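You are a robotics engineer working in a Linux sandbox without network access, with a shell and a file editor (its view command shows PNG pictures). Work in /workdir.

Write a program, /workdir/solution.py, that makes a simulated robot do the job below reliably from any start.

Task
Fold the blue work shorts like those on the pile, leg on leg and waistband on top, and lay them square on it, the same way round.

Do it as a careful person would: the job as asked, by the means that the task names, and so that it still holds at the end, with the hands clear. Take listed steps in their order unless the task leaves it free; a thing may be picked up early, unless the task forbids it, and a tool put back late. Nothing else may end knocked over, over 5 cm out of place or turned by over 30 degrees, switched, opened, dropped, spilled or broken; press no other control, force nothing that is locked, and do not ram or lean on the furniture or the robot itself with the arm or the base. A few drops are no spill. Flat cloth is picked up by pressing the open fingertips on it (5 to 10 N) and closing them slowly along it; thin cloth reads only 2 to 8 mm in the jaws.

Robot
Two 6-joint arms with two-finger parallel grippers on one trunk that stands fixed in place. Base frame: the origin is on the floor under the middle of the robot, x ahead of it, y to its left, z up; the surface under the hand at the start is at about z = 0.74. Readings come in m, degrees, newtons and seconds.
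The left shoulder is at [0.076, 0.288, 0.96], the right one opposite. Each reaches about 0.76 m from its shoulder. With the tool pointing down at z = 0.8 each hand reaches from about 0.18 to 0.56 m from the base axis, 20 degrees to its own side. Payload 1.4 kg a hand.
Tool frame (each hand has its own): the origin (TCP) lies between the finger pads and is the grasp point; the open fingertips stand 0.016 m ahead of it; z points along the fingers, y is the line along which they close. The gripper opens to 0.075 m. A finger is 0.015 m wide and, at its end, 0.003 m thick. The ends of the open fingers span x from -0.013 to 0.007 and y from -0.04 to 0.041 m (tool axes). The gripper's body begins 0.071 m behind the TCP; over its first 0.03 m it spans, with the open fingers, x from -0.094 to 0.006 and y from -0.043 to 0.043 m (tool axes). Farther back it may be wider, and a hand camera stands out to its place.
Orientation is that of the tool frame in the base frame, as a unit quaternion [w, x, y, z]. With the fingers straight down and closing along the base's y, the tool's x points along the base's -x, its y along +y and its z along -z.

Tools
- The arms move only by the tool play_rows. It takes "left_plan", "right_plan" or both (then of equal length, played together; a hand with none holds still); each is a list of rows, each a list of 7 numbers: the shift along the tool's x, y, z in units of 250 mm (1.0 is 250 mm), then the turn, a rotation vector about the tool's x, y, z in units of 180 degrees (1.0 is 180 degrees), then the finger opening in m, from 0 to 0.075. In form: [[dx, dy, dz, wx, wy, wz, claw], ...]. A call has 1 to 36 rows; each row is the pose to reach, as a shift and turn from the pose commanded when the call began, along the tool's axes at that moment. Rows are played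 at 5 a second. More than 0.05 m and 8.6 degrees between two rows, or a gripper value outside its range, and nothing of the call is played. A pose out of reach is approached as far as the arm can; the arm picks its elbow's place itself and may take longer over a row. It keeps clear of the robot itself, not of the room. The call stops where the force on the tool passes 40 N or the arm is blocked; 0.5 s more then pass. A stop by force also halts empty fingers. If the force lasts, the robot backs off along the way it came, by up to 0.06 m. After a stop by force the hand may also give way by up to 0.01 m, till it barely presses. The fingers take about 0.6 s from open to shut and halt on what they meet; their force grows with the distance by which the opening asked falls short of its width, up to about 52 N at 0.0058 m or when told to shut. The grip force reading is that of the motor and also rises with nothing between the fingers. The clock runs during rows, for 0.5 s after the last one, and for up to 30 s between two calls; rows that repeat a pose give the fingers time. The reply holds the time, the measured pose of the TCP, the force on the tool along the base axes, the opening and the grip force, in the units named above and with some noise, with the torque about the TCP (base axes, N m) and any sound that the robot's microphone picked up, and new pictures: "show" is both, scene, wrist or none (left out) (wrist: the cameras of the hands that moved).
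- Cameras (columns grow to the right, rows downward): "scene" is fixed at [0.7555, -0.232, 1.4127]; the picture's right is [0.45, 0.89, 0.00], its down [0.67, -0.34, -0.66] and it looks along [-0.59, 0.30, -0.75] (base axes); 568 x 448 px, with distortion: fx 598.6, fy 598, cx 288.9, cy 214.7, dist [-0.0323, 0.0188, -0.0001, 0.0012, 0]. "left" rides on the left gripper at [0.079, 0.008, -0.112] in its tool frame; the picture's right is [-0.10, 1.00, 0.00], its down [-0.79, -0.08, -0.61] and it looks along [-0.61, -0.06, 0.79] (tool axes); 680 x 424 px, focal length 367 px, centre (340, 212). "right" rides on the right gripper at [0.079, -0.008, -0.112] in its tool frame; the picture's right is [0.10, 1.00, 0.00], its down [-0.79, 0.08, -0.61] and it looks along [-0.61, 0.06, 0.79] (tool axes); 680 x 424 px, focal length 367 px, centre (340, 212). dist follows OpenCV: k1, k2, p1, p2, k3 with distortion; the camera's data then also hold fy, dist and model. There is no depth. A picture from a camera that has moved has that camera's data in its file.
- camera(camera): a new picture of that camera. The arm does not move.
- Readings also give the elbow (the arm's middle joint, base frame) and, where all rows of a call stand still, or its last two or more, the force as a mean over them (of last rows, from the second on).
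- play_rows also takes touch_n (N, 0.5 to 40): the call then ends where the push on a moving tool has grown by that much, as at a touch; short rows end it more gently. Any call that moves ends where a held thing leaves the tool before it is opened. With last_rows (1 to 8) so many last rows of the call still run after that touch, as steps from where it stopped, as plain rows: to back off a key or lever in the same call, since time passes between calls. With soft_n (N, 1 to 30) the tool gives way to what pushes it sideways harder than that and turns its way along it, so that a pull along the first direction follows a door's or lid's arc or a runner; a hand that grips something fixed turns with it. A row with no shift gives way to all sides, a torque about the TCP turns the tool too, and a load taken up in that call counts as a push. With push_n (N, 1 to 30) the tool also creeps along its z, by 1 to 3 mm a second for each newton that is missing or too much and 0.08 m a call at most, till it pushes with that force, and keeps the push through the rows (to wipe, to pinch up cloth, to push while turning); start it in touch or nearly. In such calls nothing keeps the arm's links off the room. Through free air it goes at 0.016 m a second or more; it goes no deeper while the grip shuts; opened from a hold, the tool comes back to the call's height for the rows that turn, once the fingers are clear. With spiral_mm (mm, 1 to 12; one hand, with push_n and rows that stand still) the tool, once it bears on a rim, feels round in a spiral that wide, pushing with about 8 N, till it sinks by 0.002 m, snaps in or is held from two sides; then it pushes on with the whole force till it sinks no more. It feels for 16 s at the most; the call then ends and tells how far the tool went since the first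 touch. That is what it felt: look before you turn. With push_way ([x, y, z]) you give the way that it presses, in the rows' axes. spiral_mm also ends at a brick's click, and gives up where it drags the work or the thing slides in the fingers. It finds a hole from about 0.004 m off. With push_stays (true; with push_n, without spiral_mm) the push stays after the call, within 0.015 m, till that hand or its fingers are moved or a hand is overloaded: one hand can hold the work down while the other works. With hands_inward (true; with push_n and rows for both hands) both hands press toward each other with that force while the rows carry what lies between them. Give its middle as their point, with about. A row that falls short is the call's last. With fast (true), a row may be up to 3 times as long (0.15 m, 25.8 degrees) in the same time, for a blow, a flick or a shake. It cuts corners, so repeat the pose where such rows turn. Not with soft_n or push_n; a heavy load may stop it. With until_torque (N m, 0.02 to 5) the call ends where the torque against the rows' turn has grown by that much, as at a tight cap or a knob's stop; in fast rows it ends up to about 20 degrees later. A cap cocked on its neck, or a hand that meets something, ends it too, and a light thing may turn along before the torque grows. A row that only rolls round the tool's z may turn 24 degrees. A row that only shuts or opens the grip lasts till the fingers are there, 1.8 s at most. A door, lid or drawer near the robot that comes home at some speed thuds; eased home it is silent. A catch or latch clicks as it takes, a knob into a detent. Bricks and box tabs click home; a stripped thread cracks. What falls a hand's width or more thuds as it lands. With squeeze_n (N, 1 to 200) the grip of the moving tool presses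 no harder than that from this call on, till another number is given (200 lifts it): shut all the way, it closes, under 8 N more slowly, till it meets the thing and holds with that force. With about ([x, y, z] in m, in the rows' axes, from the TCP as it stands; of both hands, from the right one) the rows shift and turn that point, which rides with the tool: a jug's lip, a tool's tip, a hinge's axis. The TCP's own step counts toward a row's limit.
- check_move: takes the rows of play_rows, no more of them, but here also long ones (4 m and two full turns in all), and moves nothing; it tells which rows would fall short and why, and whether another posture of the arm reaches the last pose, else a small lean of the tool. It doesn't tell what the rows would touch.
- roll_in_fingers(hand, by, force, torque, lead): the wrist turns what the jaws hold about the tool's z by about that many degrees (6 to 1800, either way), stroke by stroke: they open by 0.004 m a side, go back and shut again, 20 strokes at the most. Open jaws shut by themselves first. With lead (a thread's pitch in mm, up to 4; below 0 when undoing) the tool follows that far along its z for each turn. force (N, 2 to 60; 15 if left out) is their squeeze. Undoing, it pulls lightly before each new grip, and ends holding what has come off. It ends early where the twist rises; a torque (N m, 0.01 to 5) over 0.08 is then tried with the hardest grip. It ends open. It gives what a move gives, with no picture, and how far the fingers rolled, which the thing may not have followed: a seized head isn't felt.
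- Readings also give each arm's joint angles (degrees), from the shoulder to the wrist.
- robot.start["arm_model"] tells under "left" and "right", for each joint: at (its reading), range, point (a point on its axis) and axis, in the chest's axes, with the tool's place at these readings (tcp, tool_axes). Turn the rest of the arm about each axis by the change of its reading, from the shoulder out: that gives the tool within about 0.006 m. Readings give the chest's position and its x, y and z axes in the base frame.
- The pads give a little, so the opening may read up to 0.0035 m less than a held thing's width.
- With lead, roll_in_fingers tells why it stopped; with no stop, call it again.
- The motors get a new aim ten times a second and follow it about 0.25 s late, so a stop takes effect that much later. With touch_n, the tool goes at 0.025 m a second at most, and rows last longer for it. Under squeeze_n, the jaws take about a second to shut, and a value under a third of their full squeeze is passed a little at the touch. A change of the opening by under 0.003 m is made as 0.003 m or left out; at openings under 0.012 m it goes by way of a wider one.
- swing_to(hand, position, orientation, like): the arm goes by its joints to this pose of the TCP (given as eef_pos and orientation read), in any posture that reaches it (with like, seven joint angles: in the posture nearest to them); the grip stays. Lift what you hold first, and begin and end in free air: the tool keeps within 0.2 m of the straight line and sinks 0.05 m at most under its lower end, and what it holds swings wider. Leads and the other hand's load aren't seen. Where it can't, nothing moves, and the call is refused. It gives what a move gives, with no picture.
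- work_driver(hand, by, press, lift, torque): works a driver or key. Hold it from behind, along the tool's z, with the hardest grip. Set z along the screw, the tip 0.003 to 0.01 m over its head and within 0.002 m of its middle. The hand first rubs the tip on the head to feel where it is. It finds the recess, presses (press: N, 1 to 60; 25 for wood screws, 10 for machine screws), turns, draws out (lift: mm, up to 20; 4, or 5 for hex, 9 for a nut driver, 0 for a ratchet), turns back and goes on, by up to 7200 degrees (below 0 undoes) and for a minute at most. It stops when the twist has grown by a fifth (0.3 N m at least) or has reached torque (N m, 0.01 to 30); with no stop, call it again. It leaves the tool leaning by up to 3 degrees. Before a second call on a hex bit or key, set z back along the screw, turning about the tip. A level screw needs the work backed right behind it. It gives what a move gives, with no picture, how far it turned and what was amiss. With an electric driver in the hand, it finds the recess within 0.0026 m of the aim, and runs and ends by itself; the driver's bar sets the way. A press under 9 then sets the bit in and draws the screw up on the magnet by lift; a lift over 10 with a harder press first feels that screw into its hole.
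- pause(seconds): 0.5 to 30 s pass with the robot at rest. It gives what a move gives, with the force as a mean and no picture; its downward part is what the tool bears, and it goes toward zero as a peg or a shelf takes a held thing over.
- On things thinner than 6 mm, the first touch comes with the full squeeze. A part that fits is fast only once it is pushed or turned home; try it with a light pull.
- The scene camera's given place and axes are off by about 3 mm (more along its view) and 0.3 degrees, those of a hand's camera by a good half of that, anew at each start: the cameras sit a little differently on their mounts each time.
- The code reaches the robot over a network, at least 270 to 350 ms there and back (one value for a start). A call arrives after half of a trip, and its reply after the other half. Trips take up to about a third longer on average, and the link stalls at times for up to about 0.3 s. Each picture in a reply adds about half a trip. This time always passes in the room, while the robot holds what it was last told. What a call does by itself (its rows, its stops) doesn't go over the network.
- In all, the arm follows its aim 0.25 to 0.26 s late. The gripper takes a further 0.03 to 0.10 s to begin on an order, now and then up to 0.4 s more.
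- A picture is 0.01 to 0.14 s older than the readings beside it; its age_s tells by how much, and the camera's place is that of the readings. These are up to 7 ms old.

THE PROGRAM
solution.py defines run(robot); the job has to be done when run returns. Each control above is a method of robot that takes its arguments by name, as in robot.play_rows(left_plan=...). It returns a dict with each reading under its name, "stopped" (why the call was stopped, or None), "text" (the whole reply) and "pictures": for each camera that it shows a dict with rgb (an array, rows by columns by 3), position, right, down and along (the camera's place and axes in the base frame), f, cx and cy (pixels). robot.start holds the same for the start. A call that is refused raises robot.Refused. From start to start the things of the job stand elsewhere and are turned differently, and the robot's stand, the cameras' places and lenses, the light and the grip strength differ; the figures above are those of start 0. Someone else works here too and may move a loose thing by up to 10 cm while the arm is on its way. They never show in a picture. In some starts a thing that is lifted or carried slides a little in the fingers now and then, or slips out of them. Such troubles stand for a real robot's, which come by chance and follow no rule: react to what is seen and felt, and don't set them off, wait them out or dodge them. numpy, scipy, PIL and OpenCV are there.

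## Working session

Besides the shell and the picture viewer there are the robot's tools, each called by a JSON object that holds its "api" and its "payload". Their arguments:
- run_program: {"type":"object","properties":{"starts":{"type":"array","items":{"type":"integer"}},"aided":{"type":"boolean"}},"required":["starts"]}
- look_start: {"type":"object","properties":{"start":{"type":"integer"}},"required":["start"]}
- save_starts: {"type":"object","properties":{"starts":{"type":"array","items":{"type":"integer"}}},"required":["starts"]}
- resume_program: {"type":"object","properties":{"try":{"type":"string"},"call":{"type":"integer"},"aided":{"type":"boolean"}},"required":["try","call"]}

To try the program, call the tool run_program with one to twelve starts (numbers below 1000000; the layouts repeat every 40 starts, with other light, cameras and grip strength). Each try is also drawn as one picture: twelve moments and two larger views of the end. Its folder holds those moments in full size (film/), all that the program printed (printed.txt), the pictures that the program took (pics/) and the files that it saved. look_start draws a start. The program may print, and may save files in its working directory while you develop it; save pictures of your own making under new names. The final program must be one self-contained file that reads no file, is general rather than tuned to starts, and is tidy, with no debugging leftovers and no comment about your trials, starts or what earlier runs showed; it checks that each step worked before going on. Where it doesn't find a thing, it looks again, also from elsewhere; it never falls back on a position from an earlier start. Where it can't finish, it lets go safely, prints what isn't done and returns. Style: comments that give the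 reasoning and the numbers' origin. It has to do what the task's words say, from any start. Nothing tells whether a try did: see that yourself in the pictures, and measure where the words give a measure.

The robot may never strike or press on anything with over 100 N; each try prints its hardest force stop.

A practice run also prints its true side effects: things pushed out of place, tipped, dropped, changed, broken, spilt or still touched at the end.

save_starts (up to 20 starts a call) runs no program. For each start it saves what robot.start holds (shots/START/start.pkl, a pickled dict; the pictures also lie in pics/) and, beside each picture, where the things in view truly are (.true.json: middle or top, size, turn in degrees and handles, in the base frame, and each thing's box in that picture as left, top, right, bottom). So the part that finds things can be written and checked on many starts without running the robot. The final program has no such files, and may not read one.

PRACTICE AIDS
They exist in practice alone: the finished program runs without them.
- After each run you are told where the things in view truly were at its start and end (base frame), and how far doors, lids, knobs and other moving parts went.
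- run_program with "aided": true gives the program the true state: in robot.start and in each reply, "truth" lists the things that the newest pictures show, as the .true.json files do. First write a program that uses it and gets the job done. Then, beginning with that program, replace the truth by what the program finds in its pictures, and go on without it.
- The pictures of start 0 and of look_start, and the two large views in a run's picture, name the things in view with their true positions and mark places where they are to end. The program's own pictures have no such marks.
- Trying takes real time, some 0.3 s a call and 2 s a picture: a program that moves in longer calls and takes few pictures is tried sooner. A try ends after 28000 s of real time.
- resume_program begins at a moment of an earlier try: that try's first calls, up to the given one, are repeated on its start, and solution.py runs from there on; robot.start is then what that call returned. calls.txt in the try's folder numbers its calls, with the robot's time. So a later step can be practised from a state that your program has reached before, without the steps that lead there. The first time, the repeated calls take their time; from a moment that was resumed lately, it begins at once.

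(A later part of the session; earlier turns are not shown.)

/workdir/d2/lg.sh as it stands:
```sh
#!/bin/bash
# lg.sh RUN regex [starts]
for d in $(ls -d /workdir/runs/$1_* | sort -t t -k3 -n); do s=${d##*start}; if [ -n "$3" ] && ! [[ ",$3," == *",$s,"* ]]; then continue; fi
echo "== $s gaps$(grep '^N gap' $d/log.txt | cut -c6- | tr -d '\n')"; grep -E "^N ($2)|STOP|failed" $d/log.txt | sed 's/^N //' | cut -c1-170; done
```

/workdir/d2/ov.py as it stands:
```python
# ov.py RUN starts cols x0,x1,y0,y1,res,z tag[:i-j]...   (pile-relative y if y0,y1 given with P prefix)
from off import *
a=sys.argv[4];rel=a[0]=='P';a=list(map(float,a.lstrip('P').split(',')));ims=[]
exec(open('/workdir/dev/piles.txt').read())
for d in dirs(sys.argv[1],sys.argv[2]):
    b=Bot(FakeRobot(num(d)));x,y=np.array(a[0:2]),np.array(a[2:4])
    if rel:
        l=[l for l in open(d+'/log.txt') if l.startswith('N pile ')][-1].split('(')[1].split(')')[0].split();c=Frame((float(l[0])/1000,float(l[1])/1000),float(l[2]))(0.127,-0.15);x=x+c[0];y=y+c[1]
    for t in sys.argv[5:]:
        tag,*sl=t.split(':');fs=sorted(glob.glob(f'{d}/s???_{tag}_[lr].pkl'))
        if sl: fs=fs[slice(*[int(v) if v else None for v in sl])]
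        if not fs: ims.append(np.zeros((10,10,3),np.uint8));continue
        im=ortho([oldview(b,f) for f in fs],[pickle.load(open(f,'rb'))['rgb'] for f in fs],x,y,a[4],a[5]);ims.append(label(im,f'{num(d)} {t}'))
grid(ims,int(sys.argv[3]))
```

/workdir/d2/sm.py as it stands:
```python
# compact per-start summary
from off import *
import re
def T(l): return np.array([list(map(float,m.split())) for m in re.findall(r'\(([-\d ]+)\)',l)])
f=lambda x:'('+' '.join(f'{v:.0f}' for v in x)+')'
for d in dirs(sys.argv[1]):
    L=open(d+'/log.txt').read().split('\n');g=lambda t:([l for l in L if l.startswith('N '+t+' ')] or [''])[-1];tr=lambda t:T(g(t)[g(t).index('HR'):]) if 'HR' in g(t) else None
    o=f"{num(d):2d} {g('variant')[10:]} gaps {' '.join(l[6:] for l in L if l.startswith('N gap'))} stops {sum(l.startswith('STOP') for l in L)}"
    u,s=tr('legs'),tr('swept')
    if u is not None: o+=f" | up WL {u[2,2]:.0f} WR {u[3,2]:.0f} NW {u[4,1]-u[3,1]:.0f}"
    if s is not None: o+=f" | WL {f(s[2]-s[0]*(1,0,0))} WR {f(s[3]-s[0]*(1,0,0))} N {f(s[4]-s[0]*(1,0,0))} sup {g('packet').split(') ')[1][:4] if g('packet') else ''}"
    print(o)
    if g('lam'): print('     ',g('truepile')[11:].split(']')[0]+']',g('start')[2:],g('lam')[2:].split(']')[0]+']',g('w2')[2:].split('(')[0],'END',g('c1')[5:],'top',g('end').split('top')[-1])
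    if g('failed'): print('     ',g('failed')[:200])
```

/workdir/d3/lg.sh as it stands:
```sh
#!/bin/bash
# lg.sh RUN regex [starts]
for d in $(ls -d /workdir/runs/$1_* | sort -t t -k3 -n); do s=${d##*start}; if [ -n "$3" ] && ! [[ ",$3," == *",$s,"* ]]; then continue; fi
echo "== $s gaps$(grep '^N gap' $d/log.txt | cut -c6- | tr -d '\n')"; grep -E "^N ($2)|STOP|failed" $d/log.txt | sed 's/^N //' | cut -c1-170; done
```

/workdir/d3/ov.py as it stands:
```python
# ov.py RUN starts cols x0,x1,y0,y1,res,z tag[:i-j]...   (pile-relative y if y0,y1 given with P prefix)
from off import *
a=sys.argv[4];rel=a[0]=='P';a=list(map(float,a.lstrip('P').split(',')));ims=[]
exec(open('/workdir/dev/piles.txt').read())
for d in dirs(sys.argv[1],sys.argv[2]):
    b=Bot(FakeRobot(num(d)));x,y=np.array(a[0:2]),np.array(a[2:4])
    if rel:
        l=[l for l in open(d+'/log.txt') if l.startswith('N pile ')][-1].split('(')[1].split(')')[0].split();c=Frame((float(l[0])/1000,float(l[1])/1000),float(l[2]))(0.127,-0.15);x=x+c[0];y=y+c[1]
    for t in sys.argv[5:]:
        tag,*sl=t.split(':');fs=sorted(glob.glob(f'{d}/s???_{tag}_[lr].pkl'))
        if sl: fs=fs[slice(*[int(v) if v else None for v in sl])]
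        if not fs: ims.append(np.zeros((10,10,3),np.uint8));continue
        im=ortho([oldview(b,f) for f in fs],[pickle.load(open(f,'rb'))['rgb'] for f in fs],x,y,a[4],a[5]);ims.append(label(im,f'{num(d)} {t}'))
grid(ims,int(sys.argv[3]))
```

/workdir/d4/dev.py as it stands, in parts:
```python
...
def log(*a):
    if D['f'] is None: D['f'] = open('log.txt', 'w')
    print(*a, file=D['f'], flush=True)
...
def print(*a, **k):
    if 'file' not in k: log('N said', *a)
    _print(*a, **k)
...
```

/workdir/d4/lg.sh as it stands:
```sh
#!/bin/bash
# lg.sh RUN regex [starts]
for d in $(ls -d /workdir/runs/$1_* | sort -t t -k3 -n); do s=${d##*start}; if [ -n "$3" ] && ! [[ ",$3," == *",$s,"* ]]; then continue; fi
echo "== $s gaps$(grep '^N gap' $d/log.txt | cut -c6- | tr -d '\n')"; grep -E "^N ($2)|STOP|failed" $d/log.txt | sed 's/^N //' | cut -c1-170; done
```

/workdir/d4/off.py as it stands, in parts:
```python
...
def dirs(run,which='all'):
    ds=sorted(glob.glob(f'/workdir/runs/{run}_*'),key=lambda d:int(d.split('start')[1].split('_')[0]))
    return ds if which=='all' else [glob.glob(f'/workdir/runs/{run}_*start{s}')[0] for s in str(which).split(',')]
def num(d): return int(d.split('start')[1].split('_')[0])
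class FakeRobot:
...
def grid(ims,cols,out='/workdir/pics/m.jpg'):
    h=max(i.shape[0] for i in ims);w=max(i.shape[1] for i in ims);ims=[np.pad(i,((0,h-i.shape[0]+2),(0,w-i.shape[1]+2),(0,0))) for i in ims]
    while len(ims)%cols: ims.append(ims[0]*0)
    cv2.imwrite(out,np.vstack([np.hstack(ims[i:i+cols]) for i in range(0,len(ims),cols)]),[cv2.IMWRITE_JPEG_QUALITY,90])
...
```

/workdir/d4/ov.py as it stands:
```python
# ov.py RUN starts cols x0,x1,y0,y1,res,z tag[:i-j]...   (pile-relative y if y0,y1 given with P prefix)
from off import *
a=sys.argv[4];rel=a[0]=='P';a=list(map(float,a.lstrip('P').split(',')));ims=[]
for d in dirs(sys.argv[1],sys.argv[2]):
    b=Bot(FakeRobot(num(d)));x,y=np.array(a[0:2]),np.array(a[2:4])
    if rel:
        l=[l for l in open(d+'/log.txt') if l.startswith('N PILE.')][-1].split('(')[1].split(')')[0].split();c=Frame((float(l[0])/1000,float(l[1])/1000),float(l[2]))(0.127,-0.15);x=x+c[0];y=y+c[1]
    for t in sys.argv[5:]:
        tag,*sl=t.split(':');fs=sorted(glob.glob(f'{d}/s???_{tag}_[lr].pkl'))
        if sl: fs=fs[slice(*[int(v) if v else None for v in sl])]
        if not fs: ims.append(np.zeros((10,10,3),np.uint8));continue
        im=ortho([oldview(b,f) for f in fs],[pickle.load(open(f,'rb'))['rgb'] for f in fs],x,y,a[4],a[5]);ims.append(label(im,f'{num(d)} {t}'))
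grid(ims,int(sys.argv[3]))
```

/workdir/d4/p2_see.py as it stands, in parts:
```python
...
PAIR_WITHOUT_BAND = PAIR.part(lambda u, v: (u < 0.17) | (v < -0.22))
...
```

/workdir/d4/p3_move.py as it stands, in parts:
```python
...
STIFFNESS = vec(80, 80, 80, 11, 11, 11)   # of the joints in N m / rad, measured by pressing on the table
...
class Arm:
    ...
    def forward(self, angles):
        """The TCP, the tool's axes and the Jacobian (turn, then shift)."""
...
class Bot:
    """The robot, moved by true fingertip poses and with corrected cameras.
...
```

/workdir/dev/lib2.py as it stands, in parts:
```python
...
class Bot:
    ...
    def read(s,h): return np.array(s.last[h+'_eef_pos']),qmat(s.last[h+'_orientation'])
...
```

```bash
cd /workdir/d4; python3 sm.py 019 ge; python3 sm.py 019 t; ./lg.sh 019 '[A-Z]' 59
```

```text
52 g gaps 8.4 2.1 7.3 7.0 stops 0 END over n16 f25 r28 l-3 HR(174 -329 14) HL(174 -330 41) W(260 -224 18)(249 -236 42) N(285 -53 55) top 62 pile(-15 0 -1)
      N said Trouble while getting it square: the pair lies 2.6 cm off the pile's edges.
      N said Not done: getting it square.
59 e gaps 3.6 2.0 8.2 stops 1
      N said Trouble while flattening the waistband: the pictures do not show the folded pair.
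      N said resume at flattening the waistband
      N said Trouble while flattening the waistband: [ 0.78 -0.07  0.76] is out of reach.
      N said resume at flattening the waistband
      N said Trouble while flattening the waistband: [ 0.78 -0.07  0.76] is out of reach.
      N said resume at flattening the waistband
      N said Trouble while flattening the waistband: [ 0.78 -0.07  0.76] is out of reach.
      N said resume at flattening the waistband
      N said Trouble while flattening the waistband: [ 0.78 -0.07  0.76] is out of reach.
      N said Not done: flattening the waistband, sliding the pair to the pile, laying it on the pile, getting it square.
64 g gaps 4.4 2.6 7.0 7.0 stops 0 END over n-3 f8 r15 l-11 HR(201 -317 34) HL(188 -322 50) W(270 -195 34)(254 -211 49) N(268 -26 59) top 63 pile(6 -6 1)
      N said The shorts are folded and lie square on the pile.
65 e gaps 6.3 4.0 8.0 7.0 stops 0 END over n-13 f22 r12 l-5 HR(207 -314 29) HL(203 -311 52) W(293 -171 32)(268 -206 40) N(278 -24 63) top 63 pile(4 -0 0)
      N said The shorts are folded and lie square on the pile.
66 g gaps 4.4 2.1 8.6 6.3 stops 0 END over n-14 f37 r10 l4 HR(211 -312 27) HL(198 -316 47) W(291 -195 31)(269 -215 45) N(294 -36 58) top 62 pile(8 7 0)
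      N said The shorts are folded and lie square on the pile.
68 f gaps 6.5 3.1 8.6 7.8 stops 0 END over n-1 f10 r10 l-6 HR(208 -312 32) HL(189 -316 53) W(278 -183 32)(256 -205 42) N(268 -21 60) top 62 pile(2 -6 0)
      N said The shorts are folded and lie square on the pile.
69 e gaps 7.6 4.1 8.3 7.1 stops 0 END over n-3 f12 r8 l-3 HR(214 -310 30) HL(199 -310 52) W(270 -184 38)(251 -207 54) N(270 -36 59) top 64 pile(6 2 1)
      N said The shorts are folded and lie square on the pile.
70 e gaps 6.3 2.7 8.3 7.7 stops 0 END over n-1 f1 r5 l-0 HR(210 -307 31) HL(196 -306 55) W(264 -176 37)(244 -204 56) N(259 -27 59) top 67 pile(6 4 0)
      N said The shorts are folded and lie square on the pile.
72 e gaps 7.1 2.2 8.7 7.7 stops 1 END over n9 f-14 r-4 l-5 HR(216 -298 32) HL(199 -304 47) W(259 -171 39)(232 -194 70) N(245 -20 62) top 77 pile(6 -3 0)
      N said The shorts are folded and lie square on the pile.
73 g gaps 7.1 3.2 7.1 6.7 stops 0 END over n-2 f5 r1 l-2 HR(215 -303 34) HL(195 -301 55) W(264 -175 40)(245 -212 41) N(260 -34 58) top 64 pile(5 1 0)
      N said The shorts are folded and lie square on the pile.
74 g gaps 7.6 3.4 13.0 7.1 stops 1 END over n-12 f9 r1 l-3 HR(224 -303 31) HL(210 -303 51) W(280 -172 40)(256 -199 52) N(267 -18 60) top 65 pile(17 7 1)
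      N said The shorts are folded and lie square on the pile.
79 g gaps 7.4 2.2 9.6 6.4 stops 2 END over n-13 f11 r-12 l-5 HR(242 -290 23) HL(216 -292 52) W(284 -161 39)(233 -227 51) N(263 -49 59) top 67 pile(15 4 1)
      N said Trouble while laying it on the pile: the pinch holds only 3.5 mm of cloth.
      N said resume at sliding the pair to the pile
      N said The shorts are folded and lie square on the pile.
52 g [220. 90.] 21.2 [ 14 -21 -5 26] t [ 18 -23 -8]
      N said Trouble while getting it square: the pair lies 2.6 cm off the pile's edges.
      N said Not done: getting it square.
59 e
      N said Trouble while flattening the waistband: the pictures do not show the folded pair.
      N said resume at flattening the waistband
      N said Trouble while flattening the waistband: [ 0.78 -0.07  0.76] is out of reach.
      N said resume at flattening the waistband
      N said Trouble while flattening the waistband: [ 0.78 -0.07  0.76] is out of reach.
      N said resume at flattening the waistband
      N said Trouble while flattening the waistband: [ 0.78 -0.07  0.76] is out of reach.
      N said resume at flattening the waistband
      N said Trouble while flattening the waistband: [ 0.78 -0.07  0.76] is out of reach.
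      N said Not done: flattening the waistband, sliding the pair to the pile, laying it on the pile, getting it square.
64 g [225. 72.] 27.3 [ 0 -18 0 17] t [ 0 -8 -2]
      N said The shorts are folded and lie square on the pile.
65 e [220. 78.] 36.2 [15 -9 0 15] t [12 -8 -1]
      N said The shorts are folded and lie square on the pile.
66 g [219. 65.] 26.4 [ 14 -18 -3 22] t [ 16 -15 -5]
      N said The shorts are folded and lie square on the pile.
68 f [215. 68.] 33.8 [ 6 -11 1 9] t [ 6 -2 -1]
      N said The shorts are folded and lie square on the pile.
69 e [206. 70.] 32.2 [ 6 -16 0 16] t [ 6 -10 -2]
      N said The shorts are folded and lie square on the pile.
70 e [209. 69.] 33.3 [ 3 -11 2 10] t [ 1 -8 0]
      N said The shorts are folded and lie square on the pile.
72 e [197. 74.] 28.7 [-5 -1 2 10] t [-6 2 2]
      N said The shorts are folded and lie square on the pile.
73 g [217. 75.] 24.0 [ 3 -6 2 4] t [ 5 -7 0]
      N said The shorts are folded and lie square on the pile.
74 g [213. 68.] 23.3 [ 4 -9 3 6] t [ 0 -11 1]
      N said The shorts are folded and lie square on the pile.
79 g [193. 68.] 19.6 [6 2 3 9] t [ 7 -5 0]
      N said Trouble while laying it on the pile: the pinch holds only 3.5 mm of cloth.
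      N said resume at sliding the pair to the pile
      N said The shorts are folded and lie square on the pile.
== 59 gaps 3.6 2.0 8.2
FLAT.slide_to_left_hand (198 171 5.9) 0.54 0.11 HR(462 -323 4) HL(465 307 2) WL(8 188 5) WR(5 -205 10) N(4 -10 2) top 17
WAIST.slide_to_left_hand (198 171 5.6) 0.97 0.0 HR(463 -320 4) HL(463 310 2) WL(7 189 5) WR(6 -204 10) N(4 -9 2) top 17
HEM_CORNER.fold_leg (375 -128 57.7) 1.0 0.0 HR(189 -253 4) HL(479 315 2) WL(16 195 24) WR(-5 187 9) N(143 308 4) top 27
LEGS.fold_leg (183 170 5.3) 0.96 0.02 HR(479 -319 4) HL(207 257 2) WL(19 -182 24) WR(12 -204 9) N(7 -13 4) top 27
STOP fold_leg/pinch a move was stopped: stopped in row 4 (left hand): the held thing left the tool; the commanded pose is now the measured one []
HALF.fold_leg (195 168 4.6) 0.99 0.0 HR(482 -320 3) HL(476 -256 19) WL(17 -182 24) WR(5 -202 9) N(6 -8 5) top 41
HALF.fold_band (238 176 2.9) 0.92 0.0 HR(479 -318 3) HL(474 -295 19) WL(16 -183 24) WR(3 -202 9) N(4 -8 5) top 30
LEGS.fold_band (80 185 3.9) 1.0 0.0 HR(479 -317 3) HL(474 -293 21) WL(131 -170 203) WR(115 -173 176) N(125 -46 141) top 218
LEGS.fold_band (80 185 3.9) 1.0 0.0 HR(479 -317 3) HL(474 -293 21) WL(131 -170 203) WR(115 -173 176) N(125 -46 141) top 218
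PAIR_WITHOUT_BAND.unroll_band (355 194 3.9) 0.95 0.0 HR(206 -308 3) HL(200 -286 20) WL(163 -162 45) WR(144 -175 28) N(122 -21 37) top 59
PAIR_WITHOUT_BAND.unroll_band (504 247 -16.1) 0.89 0.0 HR(201 -309 3) HL(196 -287 20) WL(172 -166 50) WR(145 -177 29) N(120 -21 39) top 60
PAIR_WITHOUT_BAND.unroll_band (692 265 -47.3) 0.51 0.26 HR(180 -338 3) HL(180 -315 20) WL(183 -192 49) WR(154 -197 29) N(164 -38 37) top 58
PAIR_WITHOUT_BAND.take_stock (730 231 -60.4) 0.92 0.0 HR(203 -305 3) HL(199 -282 20) WL(173 -162 49) WR(147 -173 29) N(120 -17 37) top 58
PAIR_WITHOUT_BAND.unroll_band (735 225 -61.0) 1.0 0.0 HR(199 -303 3) HL(194 -281 20) WL(167 -161 49) WR(141 -173 29) N(112 -16 37) top 58
PAIR_WITHOUT_BAND.take_stock (741 226 -63.5) 0.92 0.0 HR(210 -300 3) HL(204 -278 20) WL(172 -159 49) WR(146 -172 29) N(111 -17 37) top 58
PAIR_WITHOUT_BAND.unroll_band (734 226 -60.8) 0.97 0.0 HR(199 -304 3) HL(194 -281 20) WL(167 -161 49) WR(141 -173 29) N(113 -16 37) top 58
PAIR_WITHOUT_BAND.take_stock (740 226 -63.2) 0.89 0.0 HR(209 -300 3) HL(204 -278 20) WL(172 -159 49) WR(147 -172 29) N(112 -17 37) top 58
PAIR_WITHOUT_BAND.unroll_band (734 227 -60.7) 0.97 0.0 HR(199 -304 3) HL(195 -282 20) WL(168 -162 49) WR(142 -173 29) N(114 -17 37) top 58
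PAIR_WITHOUT_BAND.take_stock (738 227 -62.7) 0.95 0.0 HR(208 -301 3) HL(202 -279 20) WL(172 -160 49) WR(146 -172 29) N(113 -17 37) top 58
PAIR_WITHOUT_BAND.unroll_band (734 226 -60.8) 0.97 0.0 HR(199 -304 3) HL(194 -281 20) WL(167 -161 49) WR(141 -173 29) N(113 -16 37) top 58
```

View /workdir/runs/019_start59/film.png

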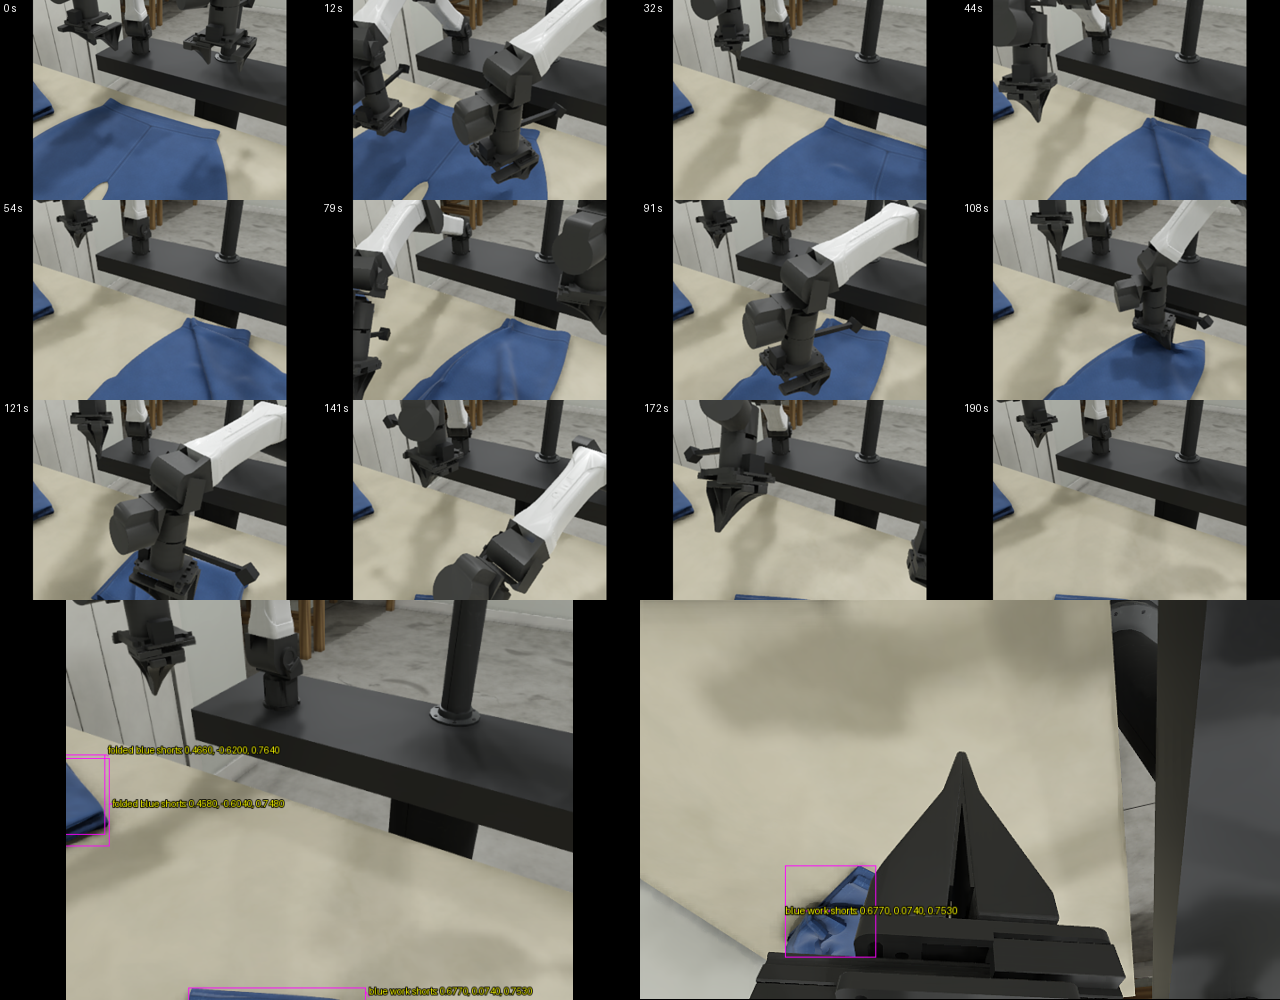

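```bash
cd /workdir/d4; cat > t9.py <<'E'
import sys,glob,re
for d in sorted(glob.glob(f'/workdir/runs/{sys.argv[1]}_*'),key=lambda d:int(d.split('start')[1])):
    L=open(d+'/log.txt').read().split('\n');P=[l for l in L if l.startswith('N PAIR_WITHOUT_BAND.unroll')]
    print(d.split('start')[1],' || '.join(re.sub(r'HR.*WL','WL',l[32:]) for l in P[:2]))
    i=[k for k,l in enumerate(L) if '] unroll_band |l' in l][:2]
    print('      ',*[L[k].split('|l')[1][:80] for k in i])
E
python3 t9.py 019; python3 ov.py 019 59,64,52,72,74,79 6 0.3,0.75,-0.2,0.3,0.0016,0.02 unrollband:0:2
```

```text
52 (348 181 2.0) 0.89 0.0 WL(161 -175 45) WR(153 -180 25) N(115 -10 35) top 46 || (349 180 2.2) 0.89 0.0 WL(274 -171 3) WR(261 -178 23) N(267 7 24) top 33
        [413 82 839] e[ 1 -1 -1] F[0 0 1] g0.0 q[ 44 25 106 28 107 -50]  [634 90 826] e[ 3 -1 -4] F[ 2 -1 1] g0.0 q[ 29 63 46 40 104 -66]
59 (355 194 3.9) 0.95 0.0 WL(163 -162 45) WR(144 -175 28) N(122 -21 37) top 59 || (504 247 -16.1) 0.89 0.0 WL(172 -166 50) WR(145 -177 29) N(120 -21 39) top 60
        [422 98 833] e[ 0 -1 -7] F[2 0 1] g0.0 q[ 40 27 106 29 107 -46]  [641 114 818] e[ 0 0 -12] F[-2 1 -1] g0.0 q[ 25 65 45 42 105 -62]
64 (344 190 1.7) 0.97 0.0 WL(167 -165 50) WR(154 -180 26) N(112 -14 27) top 50 || (345 188 1.8) 0.97 0.0 WL(275 -164 3) WR(262 -174 26) N(264 9 27) top 33
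        [407 92 839] e[ 0 0 -1] F[ 3 -3 -1] g0.0 q[ 43 24 109 27 108 -46]  [629 97 827] e[ 2 -2 -3] F[ 6 -3 0] g0.0 q[ 27 64 42 46 104 -62]
65 (347 201 1.5) 0.97 0.0 WL(164 -163 53) WR(151 -180 28) N(117 -12 31) top 53 || (348 200 1.4) 1.0 0.0 WL(274 -163 5) WR(262 -176 24) N(262 7 28) top 32
        [412 103 838] e[ 2 0 -2] F[0 0 1] g0.0 q[ 41 23 111 26 105 -50]  [630 109 826] e[ 0 0 -4] F[ 8 -4 0] g0.0 q[ 26 63 46 45 102 -65]
66 (341 202 2.9) 0.97 0.0 WL(165 -166 53) WR(154 -178 25) N(109 -20 28) top 53 || (342 202 2.6) 1.0 0.0 WL(280 -162 3) WR(267 -170 32) N(267 8 27) top 38
        [407 108 839] e[ 1 2 -1] F[ 2 -2 0] g0.0 q[ 42 22 111 28 110 -47]  [626 116 824] e[ 0 0 -6] F[-7 2 -1] g0.0 q[ 26 66 38 53 105 -62]
68 (345 196 4.1) 0.97 0.0 WL(162 -166 53) WR(149 -175 28) N(121 -7 34) top 53 || (347 196 4.1) 0.97 0.0 WL(279 -164 2) WR(265 -174 22) N(264 11 25) top 32
        [416 100 841] e[4 0 1] F[ 1 -1 1] g0.0 q[ 41 24 109 28 106 -45]  [632 115 825] e[ 0 -1 -5] F[ 1 -1 -1] g0.0 q[ 25 64 43 46 102 -61]
69 (346 199 3.9) 0.97 0.0 WL(168 -154 57) WR(144 -163 30) N(124 -33 39) top 63 || (345 199 4.2) 0.97 0.0 WL(271 -160 13) WR(253 -173 42) N(261 -4 28) top 48
        [411 105 836] e[-1 2 -4] F[ 1 -2 0] g0.0 q[ 40 24 110 28 106 -45]  [631 120 823] e[-1 1 -7] F[ 8 -3 0] g0.0 q[ 24 64 44 47 102 -61]
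70 (354 193 1.4) 0.97 0.0 WL(163 -158 58) WR(142 -174 31) N(114 -24 32) top 58 || (357 193 1.4) 0.97 0.0 WL(263 -164 8) WR(248 -177 40) N(256 -2 27) top 45
        [415 95 837] e[-1 0 -3] F[ 2 -1 2] g0.0 q[ 42 25 108 28 107 -49]  [634 102 824] e[-2 2 -6] F[ 0 0 -1] g0.0 q[ 26 67 38 50 103 -65]
72 (355 191 -0.1) 0.92 0.0 WL(161 -158 61) WR(137 -168 34) N(103 -46 29) top 61 || (419 214 -10.9) 0.89 0.0 WL(259 -163 9) WR(233 -172 49) N(245 3 26) top 53
        [416 93 835] e[ 2 2 -5] F[0 0 1] g0.0 q[ 42 25 109 29 107 -54]  [630 93 814] e[ -4 2 -16] F[-2 1 -1] g0.0 q[ 28 69 37 51 104 -68]
73 (360 205 -0.7) 0.86 0.0 WL(164 -158 44) WR(143 -175 29) N(115 -26 22) top 48 || (362 205 -0.5) 0.97 0.0 WL(264 -151 10) WR(252 -181 20) N(253 -1 29) top 38
        [420 106 839] e[ 1 2 -1] F[ 3 -2 0] g0.0 q[ 40 23 110 27 106 -55]  [636 100 824] e[-3 -2 -6] F[ 6 -2 0] g0.0 q[ 26 67 38 49 102 -68]
74 (367 184 -0.5) 1.0 0.0 WL(166 -164 45) WR(150 -175 26) N(123 -22 40) top 57 || (462 214 -15.3) 0.95 0.0 WL(273 -156 10) WR(258 -168 35) N(257 12 26) top 40
        [426 84 834] e[ 0 1 -6] F[ 2 -1 0] g0.0 q[ 41 28 105 28 105 -53]  [646 82 820] e[ 0 0 -10] F[ 4 -3 -1] g0.0 q[ 28 66 44 39 104 -68]
79 (359 196 -1.4) 0.89 0.0 WL(264 -151 8) WR(247 -177 28) N(242 5 31) top 35 || (447 221 -12.9) 0.84 0.0 WL(262 -147 7) WR(252 -174 23) N(240 10 27) top 36
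        [418 92 833] e[ 2 -2 -7] F[0 0 0] g0.0 q[ 41 26 109 28 106 -54]  [633 90 812] e[ -3 2 -18] F[-1 1 0] g0.0 q[ 26 71 34 53 102 -68]
```

View /workdir/pics/m.jpg

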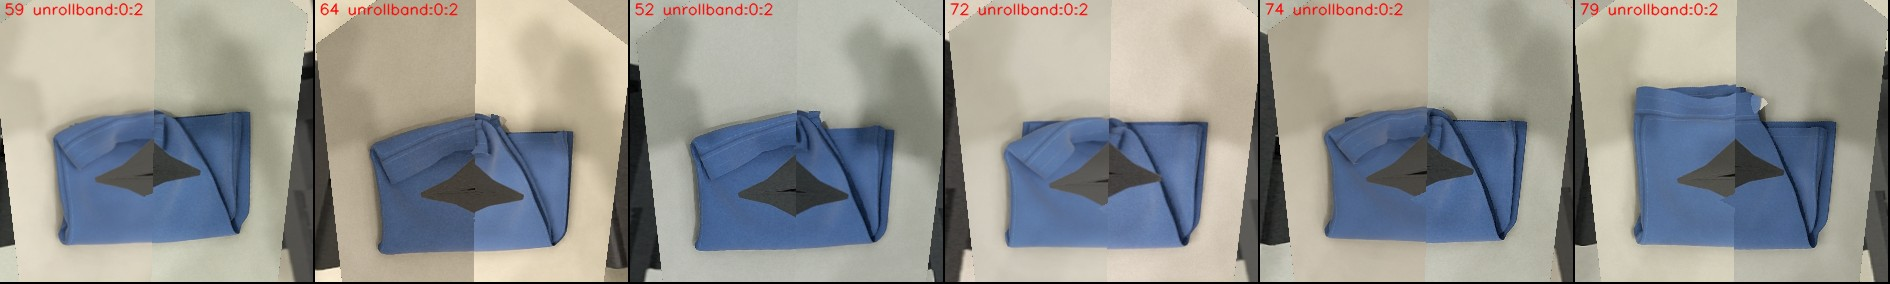

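```bash
cd /workdir/d4; cat > t10.py <<'E'
import sys,glob,re,numpy as np
import matplotlib;matplotlib.use('Agg');import matplotlib.pyplot as plt
ds=sorted(glob.glob(f'/workdir/runs/{sys.argv[1]}_*'),key=lambda d:int(d.split('start')[1]))
fig,ax=plt.subplots(3,4,figsize=(16,9))
for a,d in zip(ax.flat,ds):
    R={'l':[],'r':[]};prev={}
    for l in open(d+'/log.txt'):
        if l[0]!='[': continue
        for h,p,e in re.findall(r'\|([lr]) \[([-\d ]+)\] e\[([-\d ]+)\]',l):
            p=np.array(p.split(),float);e=np.array(e.split(),float)
            if p[2]>790 and 'carry' not in l and 'survey' not in l and np.abs(e).max()<40: R[h].append((np.hypot(p[0]-60,p[1]-(300 if h=='l' else -300)),e[2],np.sign(p[2]-prev.get(h,p)[2])))
            prev[h]=p
    for h,c in (('l','b'),('r','r')):
        r=np.array(R[h])
        for s,m in ((1,'^'),(-1,'v'),(0,'.')): a.plot(*r[r[:,2]==s,:2].T,c+m)
    a.set_title(d.split('start')[1]);a.grid();a.set_ylim(-25,10);a.set_xlim(150,700)
plt.tight_layout();plt.savefig('/workdir/pics/p.png',dpi=80)
E
python3 t10.py 019
```

```text
Traceback (most recent call last):
  File "/workdir/d4/t10.py", line 2, in <module>
    import matplotlib;matplotlib.use('Agg');import matplotlib.pyplot as plt
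    ^^^^^^^^^^^^^^^^^
ModuleNotFoundError: No module named 'matplotlib'
```

```bash
cd /workdir/d4; cat > t10.py <<'E'
from off import *
import re
for run in sys.argv[1].split(','):
  for d in dirs(run):
    b=Bot(FakeRobot(num(d)));R={'l':[],'r':[]};prev={};o=f'{num(d):3d}'
    for l in open(d+'/log.txt'):
        if l[0]!='[': continue
        for h,p,e,q in re.findall(r'\|([lr]) \[([-\d ]+)\] e\[([-\d ]+)\] F\S*.*? q\[([-\d ]+)\]',l):
            p=np.array(p.split(),float);e=np.array(e.split(),float);q=np.radians(np.array(q.split(),float))
            J=b.arms['left' if h=='l' else 'right'].forward(q)[2];c=(J[5]**2/STIFFNESS).sum()*1000
            if p[2]>790 and 'carry' not in l and 'survey' not in l and 'pinch |' not in l[:40] and np.abs(e).max()<40 and h in prev:
                R[h].append((c,e[2],(J[5]*np.sign(q-prev[h])/STIFFNESS)[1:3].sum()*1000,np.hypot(p[0]-60,p[1]-(300 if h=='l' else -300))))
            prev[h]=q
    for h in 'lr':
        r=np.array(R[h]);A=r[:,[0,2]];x=np.linalg.lstsq(A,r[:,1],rcond=None)[0];x1=(r[:,0]@r[:,1])/(r[:,0]@r[:,0])
        o+=f' | {h} n{len(r)} rms {np.sqrt((r[:,1]**2).mean()):.1f} w {x1:5.2f} res {np.std(r[:,1]-x1*r[:,0]):.1f}; w,fr {x[0]:5.2f} {x[1]:5.2f} res {np.std(r[:,1]-A@x):.1f}'
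    print(o)
print(r[np.argsort(r[:,3])].round(1)[:,[3,0,1,2]].T)
E
python3 t10.py 018,019
```

```text
  0 | l n16 rms 6.3 w -1.46 res 2.3; w,fr -1.42 -0.27 res 2.3 | r n34 rms 2.6 w -0.16 res 2.5; w,fr -0.17 -0.03 res 2.5
  8 | l n16 rms 3.4 w -0.64 res 2.3; w,fr -0.63 -0.12 res 2.2 | r n34 rms 2.6 w -0.28 res 2.5; w,fr -0.33 -0.39 res 2.2
 10 | l n16 rms 5.3 w -1.18 res 2.7; w,fr -1.18  0.06 res 2.7 | r n36 rms 2.6 w -0.27 res 2.4; w,fr -0.27 -0.25 res 2.4
 15 | l n16 rms 2.7 w -0.56 res 1.7; w,fr -0.55  0.05 res 1.7 | r n26 rms 2.6 w -0.41 res 2.2; w,fr -0.43 -0.12 res 2.2
 17 | l n16 rms 2.7 w -0.52 res 1.8; w,fr -0.51 -0.26 res 1.7 | r n24 rms 3.0 w -0.56 res 2.4; w,fr -0.53 -0.32 res 2.1
 18 | l n16 rms 2.9 w -0.52 res 2.2; w,fr -0.45 -0.41 res 2.0 | r n34 rms 2.9 w -0.41 res 2.5; w,fr -0.42 -0.36 res 2.3
 19 | l n16 rms 5.7 w -1.26 res 2.4; w,fr -1.26 -0.54 res 1.7 | r n36 rms 3.3 w -0.49 res 2.8; w,fr -0.56 -0.35 res 2.6
 21 | l n16 rms 4.1 w -0.84 res 2.7; w,fr -0.84 -0.16 res 2.7 | r n36 rms 3.3 w -0.35 res 3.1; w,fr -0.35 -0.03 res 3.1
 22 | l n16 rms 3.0 w -0.62 res 1.6; w,fr -0.61 -0.13 res 1.5 | r n36 rms 3.1 w -0.53 res 2.5; w,fr -0.65 -0.51 res 2.4
 23 | l n16 rms 3.1 w -0.65 res 1.8; w,fr -0.66  0.02 res 1.8 | r n34 rms 2.8 w -0.44 res 2.5; w,fr -0.45 -0.38 res 2.0
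 24 | l n16 rms 3.9 w -0.82 res 2.0; w,fr -0.77 -0.24 res 1.9 | r n34 rms 2.9 w -0.40 res 2.5; w,fr -0.44 -0.14 res 2.5
 25 | l n16 rms 3.3 w -0.71 res 1.8; w,fr -0.69 -0.24 res 1.7 | r n34 rms 3.7 w -0.61 res 3.1; w,fr -0.57  0.16 res 3.0
 52 | l n17 rms 3.5 w -0.68 res 2.1; w,fr -0.67 -0.15 res 2.1 | r n27 rms 3.3 w -0.80 res 2.2; w,fr -0.89 -0.37 res 2.0
 59 | l n31 rms 5.2 w -0.88 res 3.3; w,fr -1.11 -0.72 res 2.2 | r n31 rms 2.9 w -0.01 res 2.9; w,fr -0.12 -0.32 res 2.8
 64 | l n17 rms 2.7 w -0.53 res 1.8; w,fr -0.49 -0.35 res 1.6 | r n27 rms 3.3 w -0.53 res 2.7; w,fr -0.62 -0.44 res 2.4
 65 | l n17 rms 3.2 w -0.70 res 1.8; w,fr -0.66 -0.26 res 1.6 | r n27 rms 3.1 w -0.40 res 2.7; w,fr -0.46 -0.18 res 2.6
 66 | l n17 rms 3.7 w -0.78 res 2.2; w,fr -0.78 -0.05 res 2.2 | r n27 rms 2.4 w -0.21 res 2.3; w,fr -0.21 -0.03 res 2.3
 68 | l n17 rms 4.0 w -0.76 res 2.7; w,fr -0.69 -0.58 res 2.3 | r n27 rms 3.8 w -0.59 res 3.2; w,fr -0.61 -0.14 res 3.2
 69 | l n17 rms 3.8 w -0.74 res 2.6; w,fr -0.71 -0.49 res 2.2 | r n27 rms 2.8 w -0.40 res 2.4; w,fr -0.44 -0.49 res 2.0
 70 | l n17 rms 3.1 w -0.70 res 1.6; w,fr -0.71  0.04 res 1.6 | r n27 rms 3.0 w -0.40 res 2.7; w,fr -0.49 -0.60 res 2.1
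 72 | l n17 rms 6.5 w -1.52 res 3.1; w,fr -1.56  0.47 res 3.0 | r n29 rms 5.1 w -1.25 res 3.0; w,fr -1.30 -0.17 res 3.0
 73 | l n17 rms 3.0 w -0.68 res 1.5; w,fr -0.67 -0.07 res 1.5 | r n29 rms 2.6 w -0.40 res 2.3; w,fr -0.39 -0.40 res 1.8
 74 | l n17 rms 5.3 w -1.23 res 1.8; w,fr -1.22 -0.14 res 1.8 | r n27 rms 4.4 w -1.01 res 2.4; w,fr -1.04 -0.24 res 2.3
 79 | l n20 rms 7.1 w -1.69 res 3.8; w,fr -1.69 -0.01 res 3.8 | r n40 rms 4.6 w -1.01 res 3.0; w,fr -0.99 -0.27 res 2.9
[[248.4 248.6 249.8 250.8 273.6 304.3 304.3 305.2 305.6 310.5 320.6 322.6 325.8 328.2 329.7 346.1 346.2 346.4 348.1 353.3 379.  380.7 402.9 405.8 422.6 461.7 462.9 474.4 475.1 486.9 487.1 489.
  494.  502.1 503.5 505.1 538.9 568.2 617.2 626. ]
 [  1.6   1.6   1.6   1.6   1.5   2.5   2.5   2.5   1.8   2.    2.6   2.6   2.7   2.8   2.8   2.7   2.9   2.7   2.9   2.3   2.5   2.5   3.    2.8   2.9   4.2   4.2   4.4   4.5   3.6   3.5   3.6
    3.6   3.8   4.2   3.8   4.4   5.5   7.1   7.5]
 [ -3.   -1.   -1.   -2.    1.   -3.   -3.   -3.   -3.   -3.   -1.   -7.   -3.   -3.   -2.   -4.   -1.   -4.   -2.   -5.   -2.   -1.   -7.   -6.   -3.   -9.   -7.   -4.   -7.   -6.    0.    1.
   -8.   -7.    2.   -9.    1.    2.  -11.   -3. ]
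 [ -0.2  -0.2  -0.2  -0.2   0.5   0.6   0.6   0.6   1.   -0.7   0.7   6.5   0.7   3.1   0.7   0.   -0.9   0.3  -0.9   7.   -1.6  -1.7   8.1   2.   -2.    2.1   2.1   2.    2.   -3.   -2.9  -2.9
   -3.   -2.9  -2.4   2.9  10.   -2.9  -3.   -3. ]]
```

```bash
cd /workdir/d4; python3 ov.py 019 52,64,65,66,68,69,70,72,73,74,79 4 P-0.22,0.22,-0.23,0.23,0.0012,0.045 checkresult
```

```text
(no output)
```

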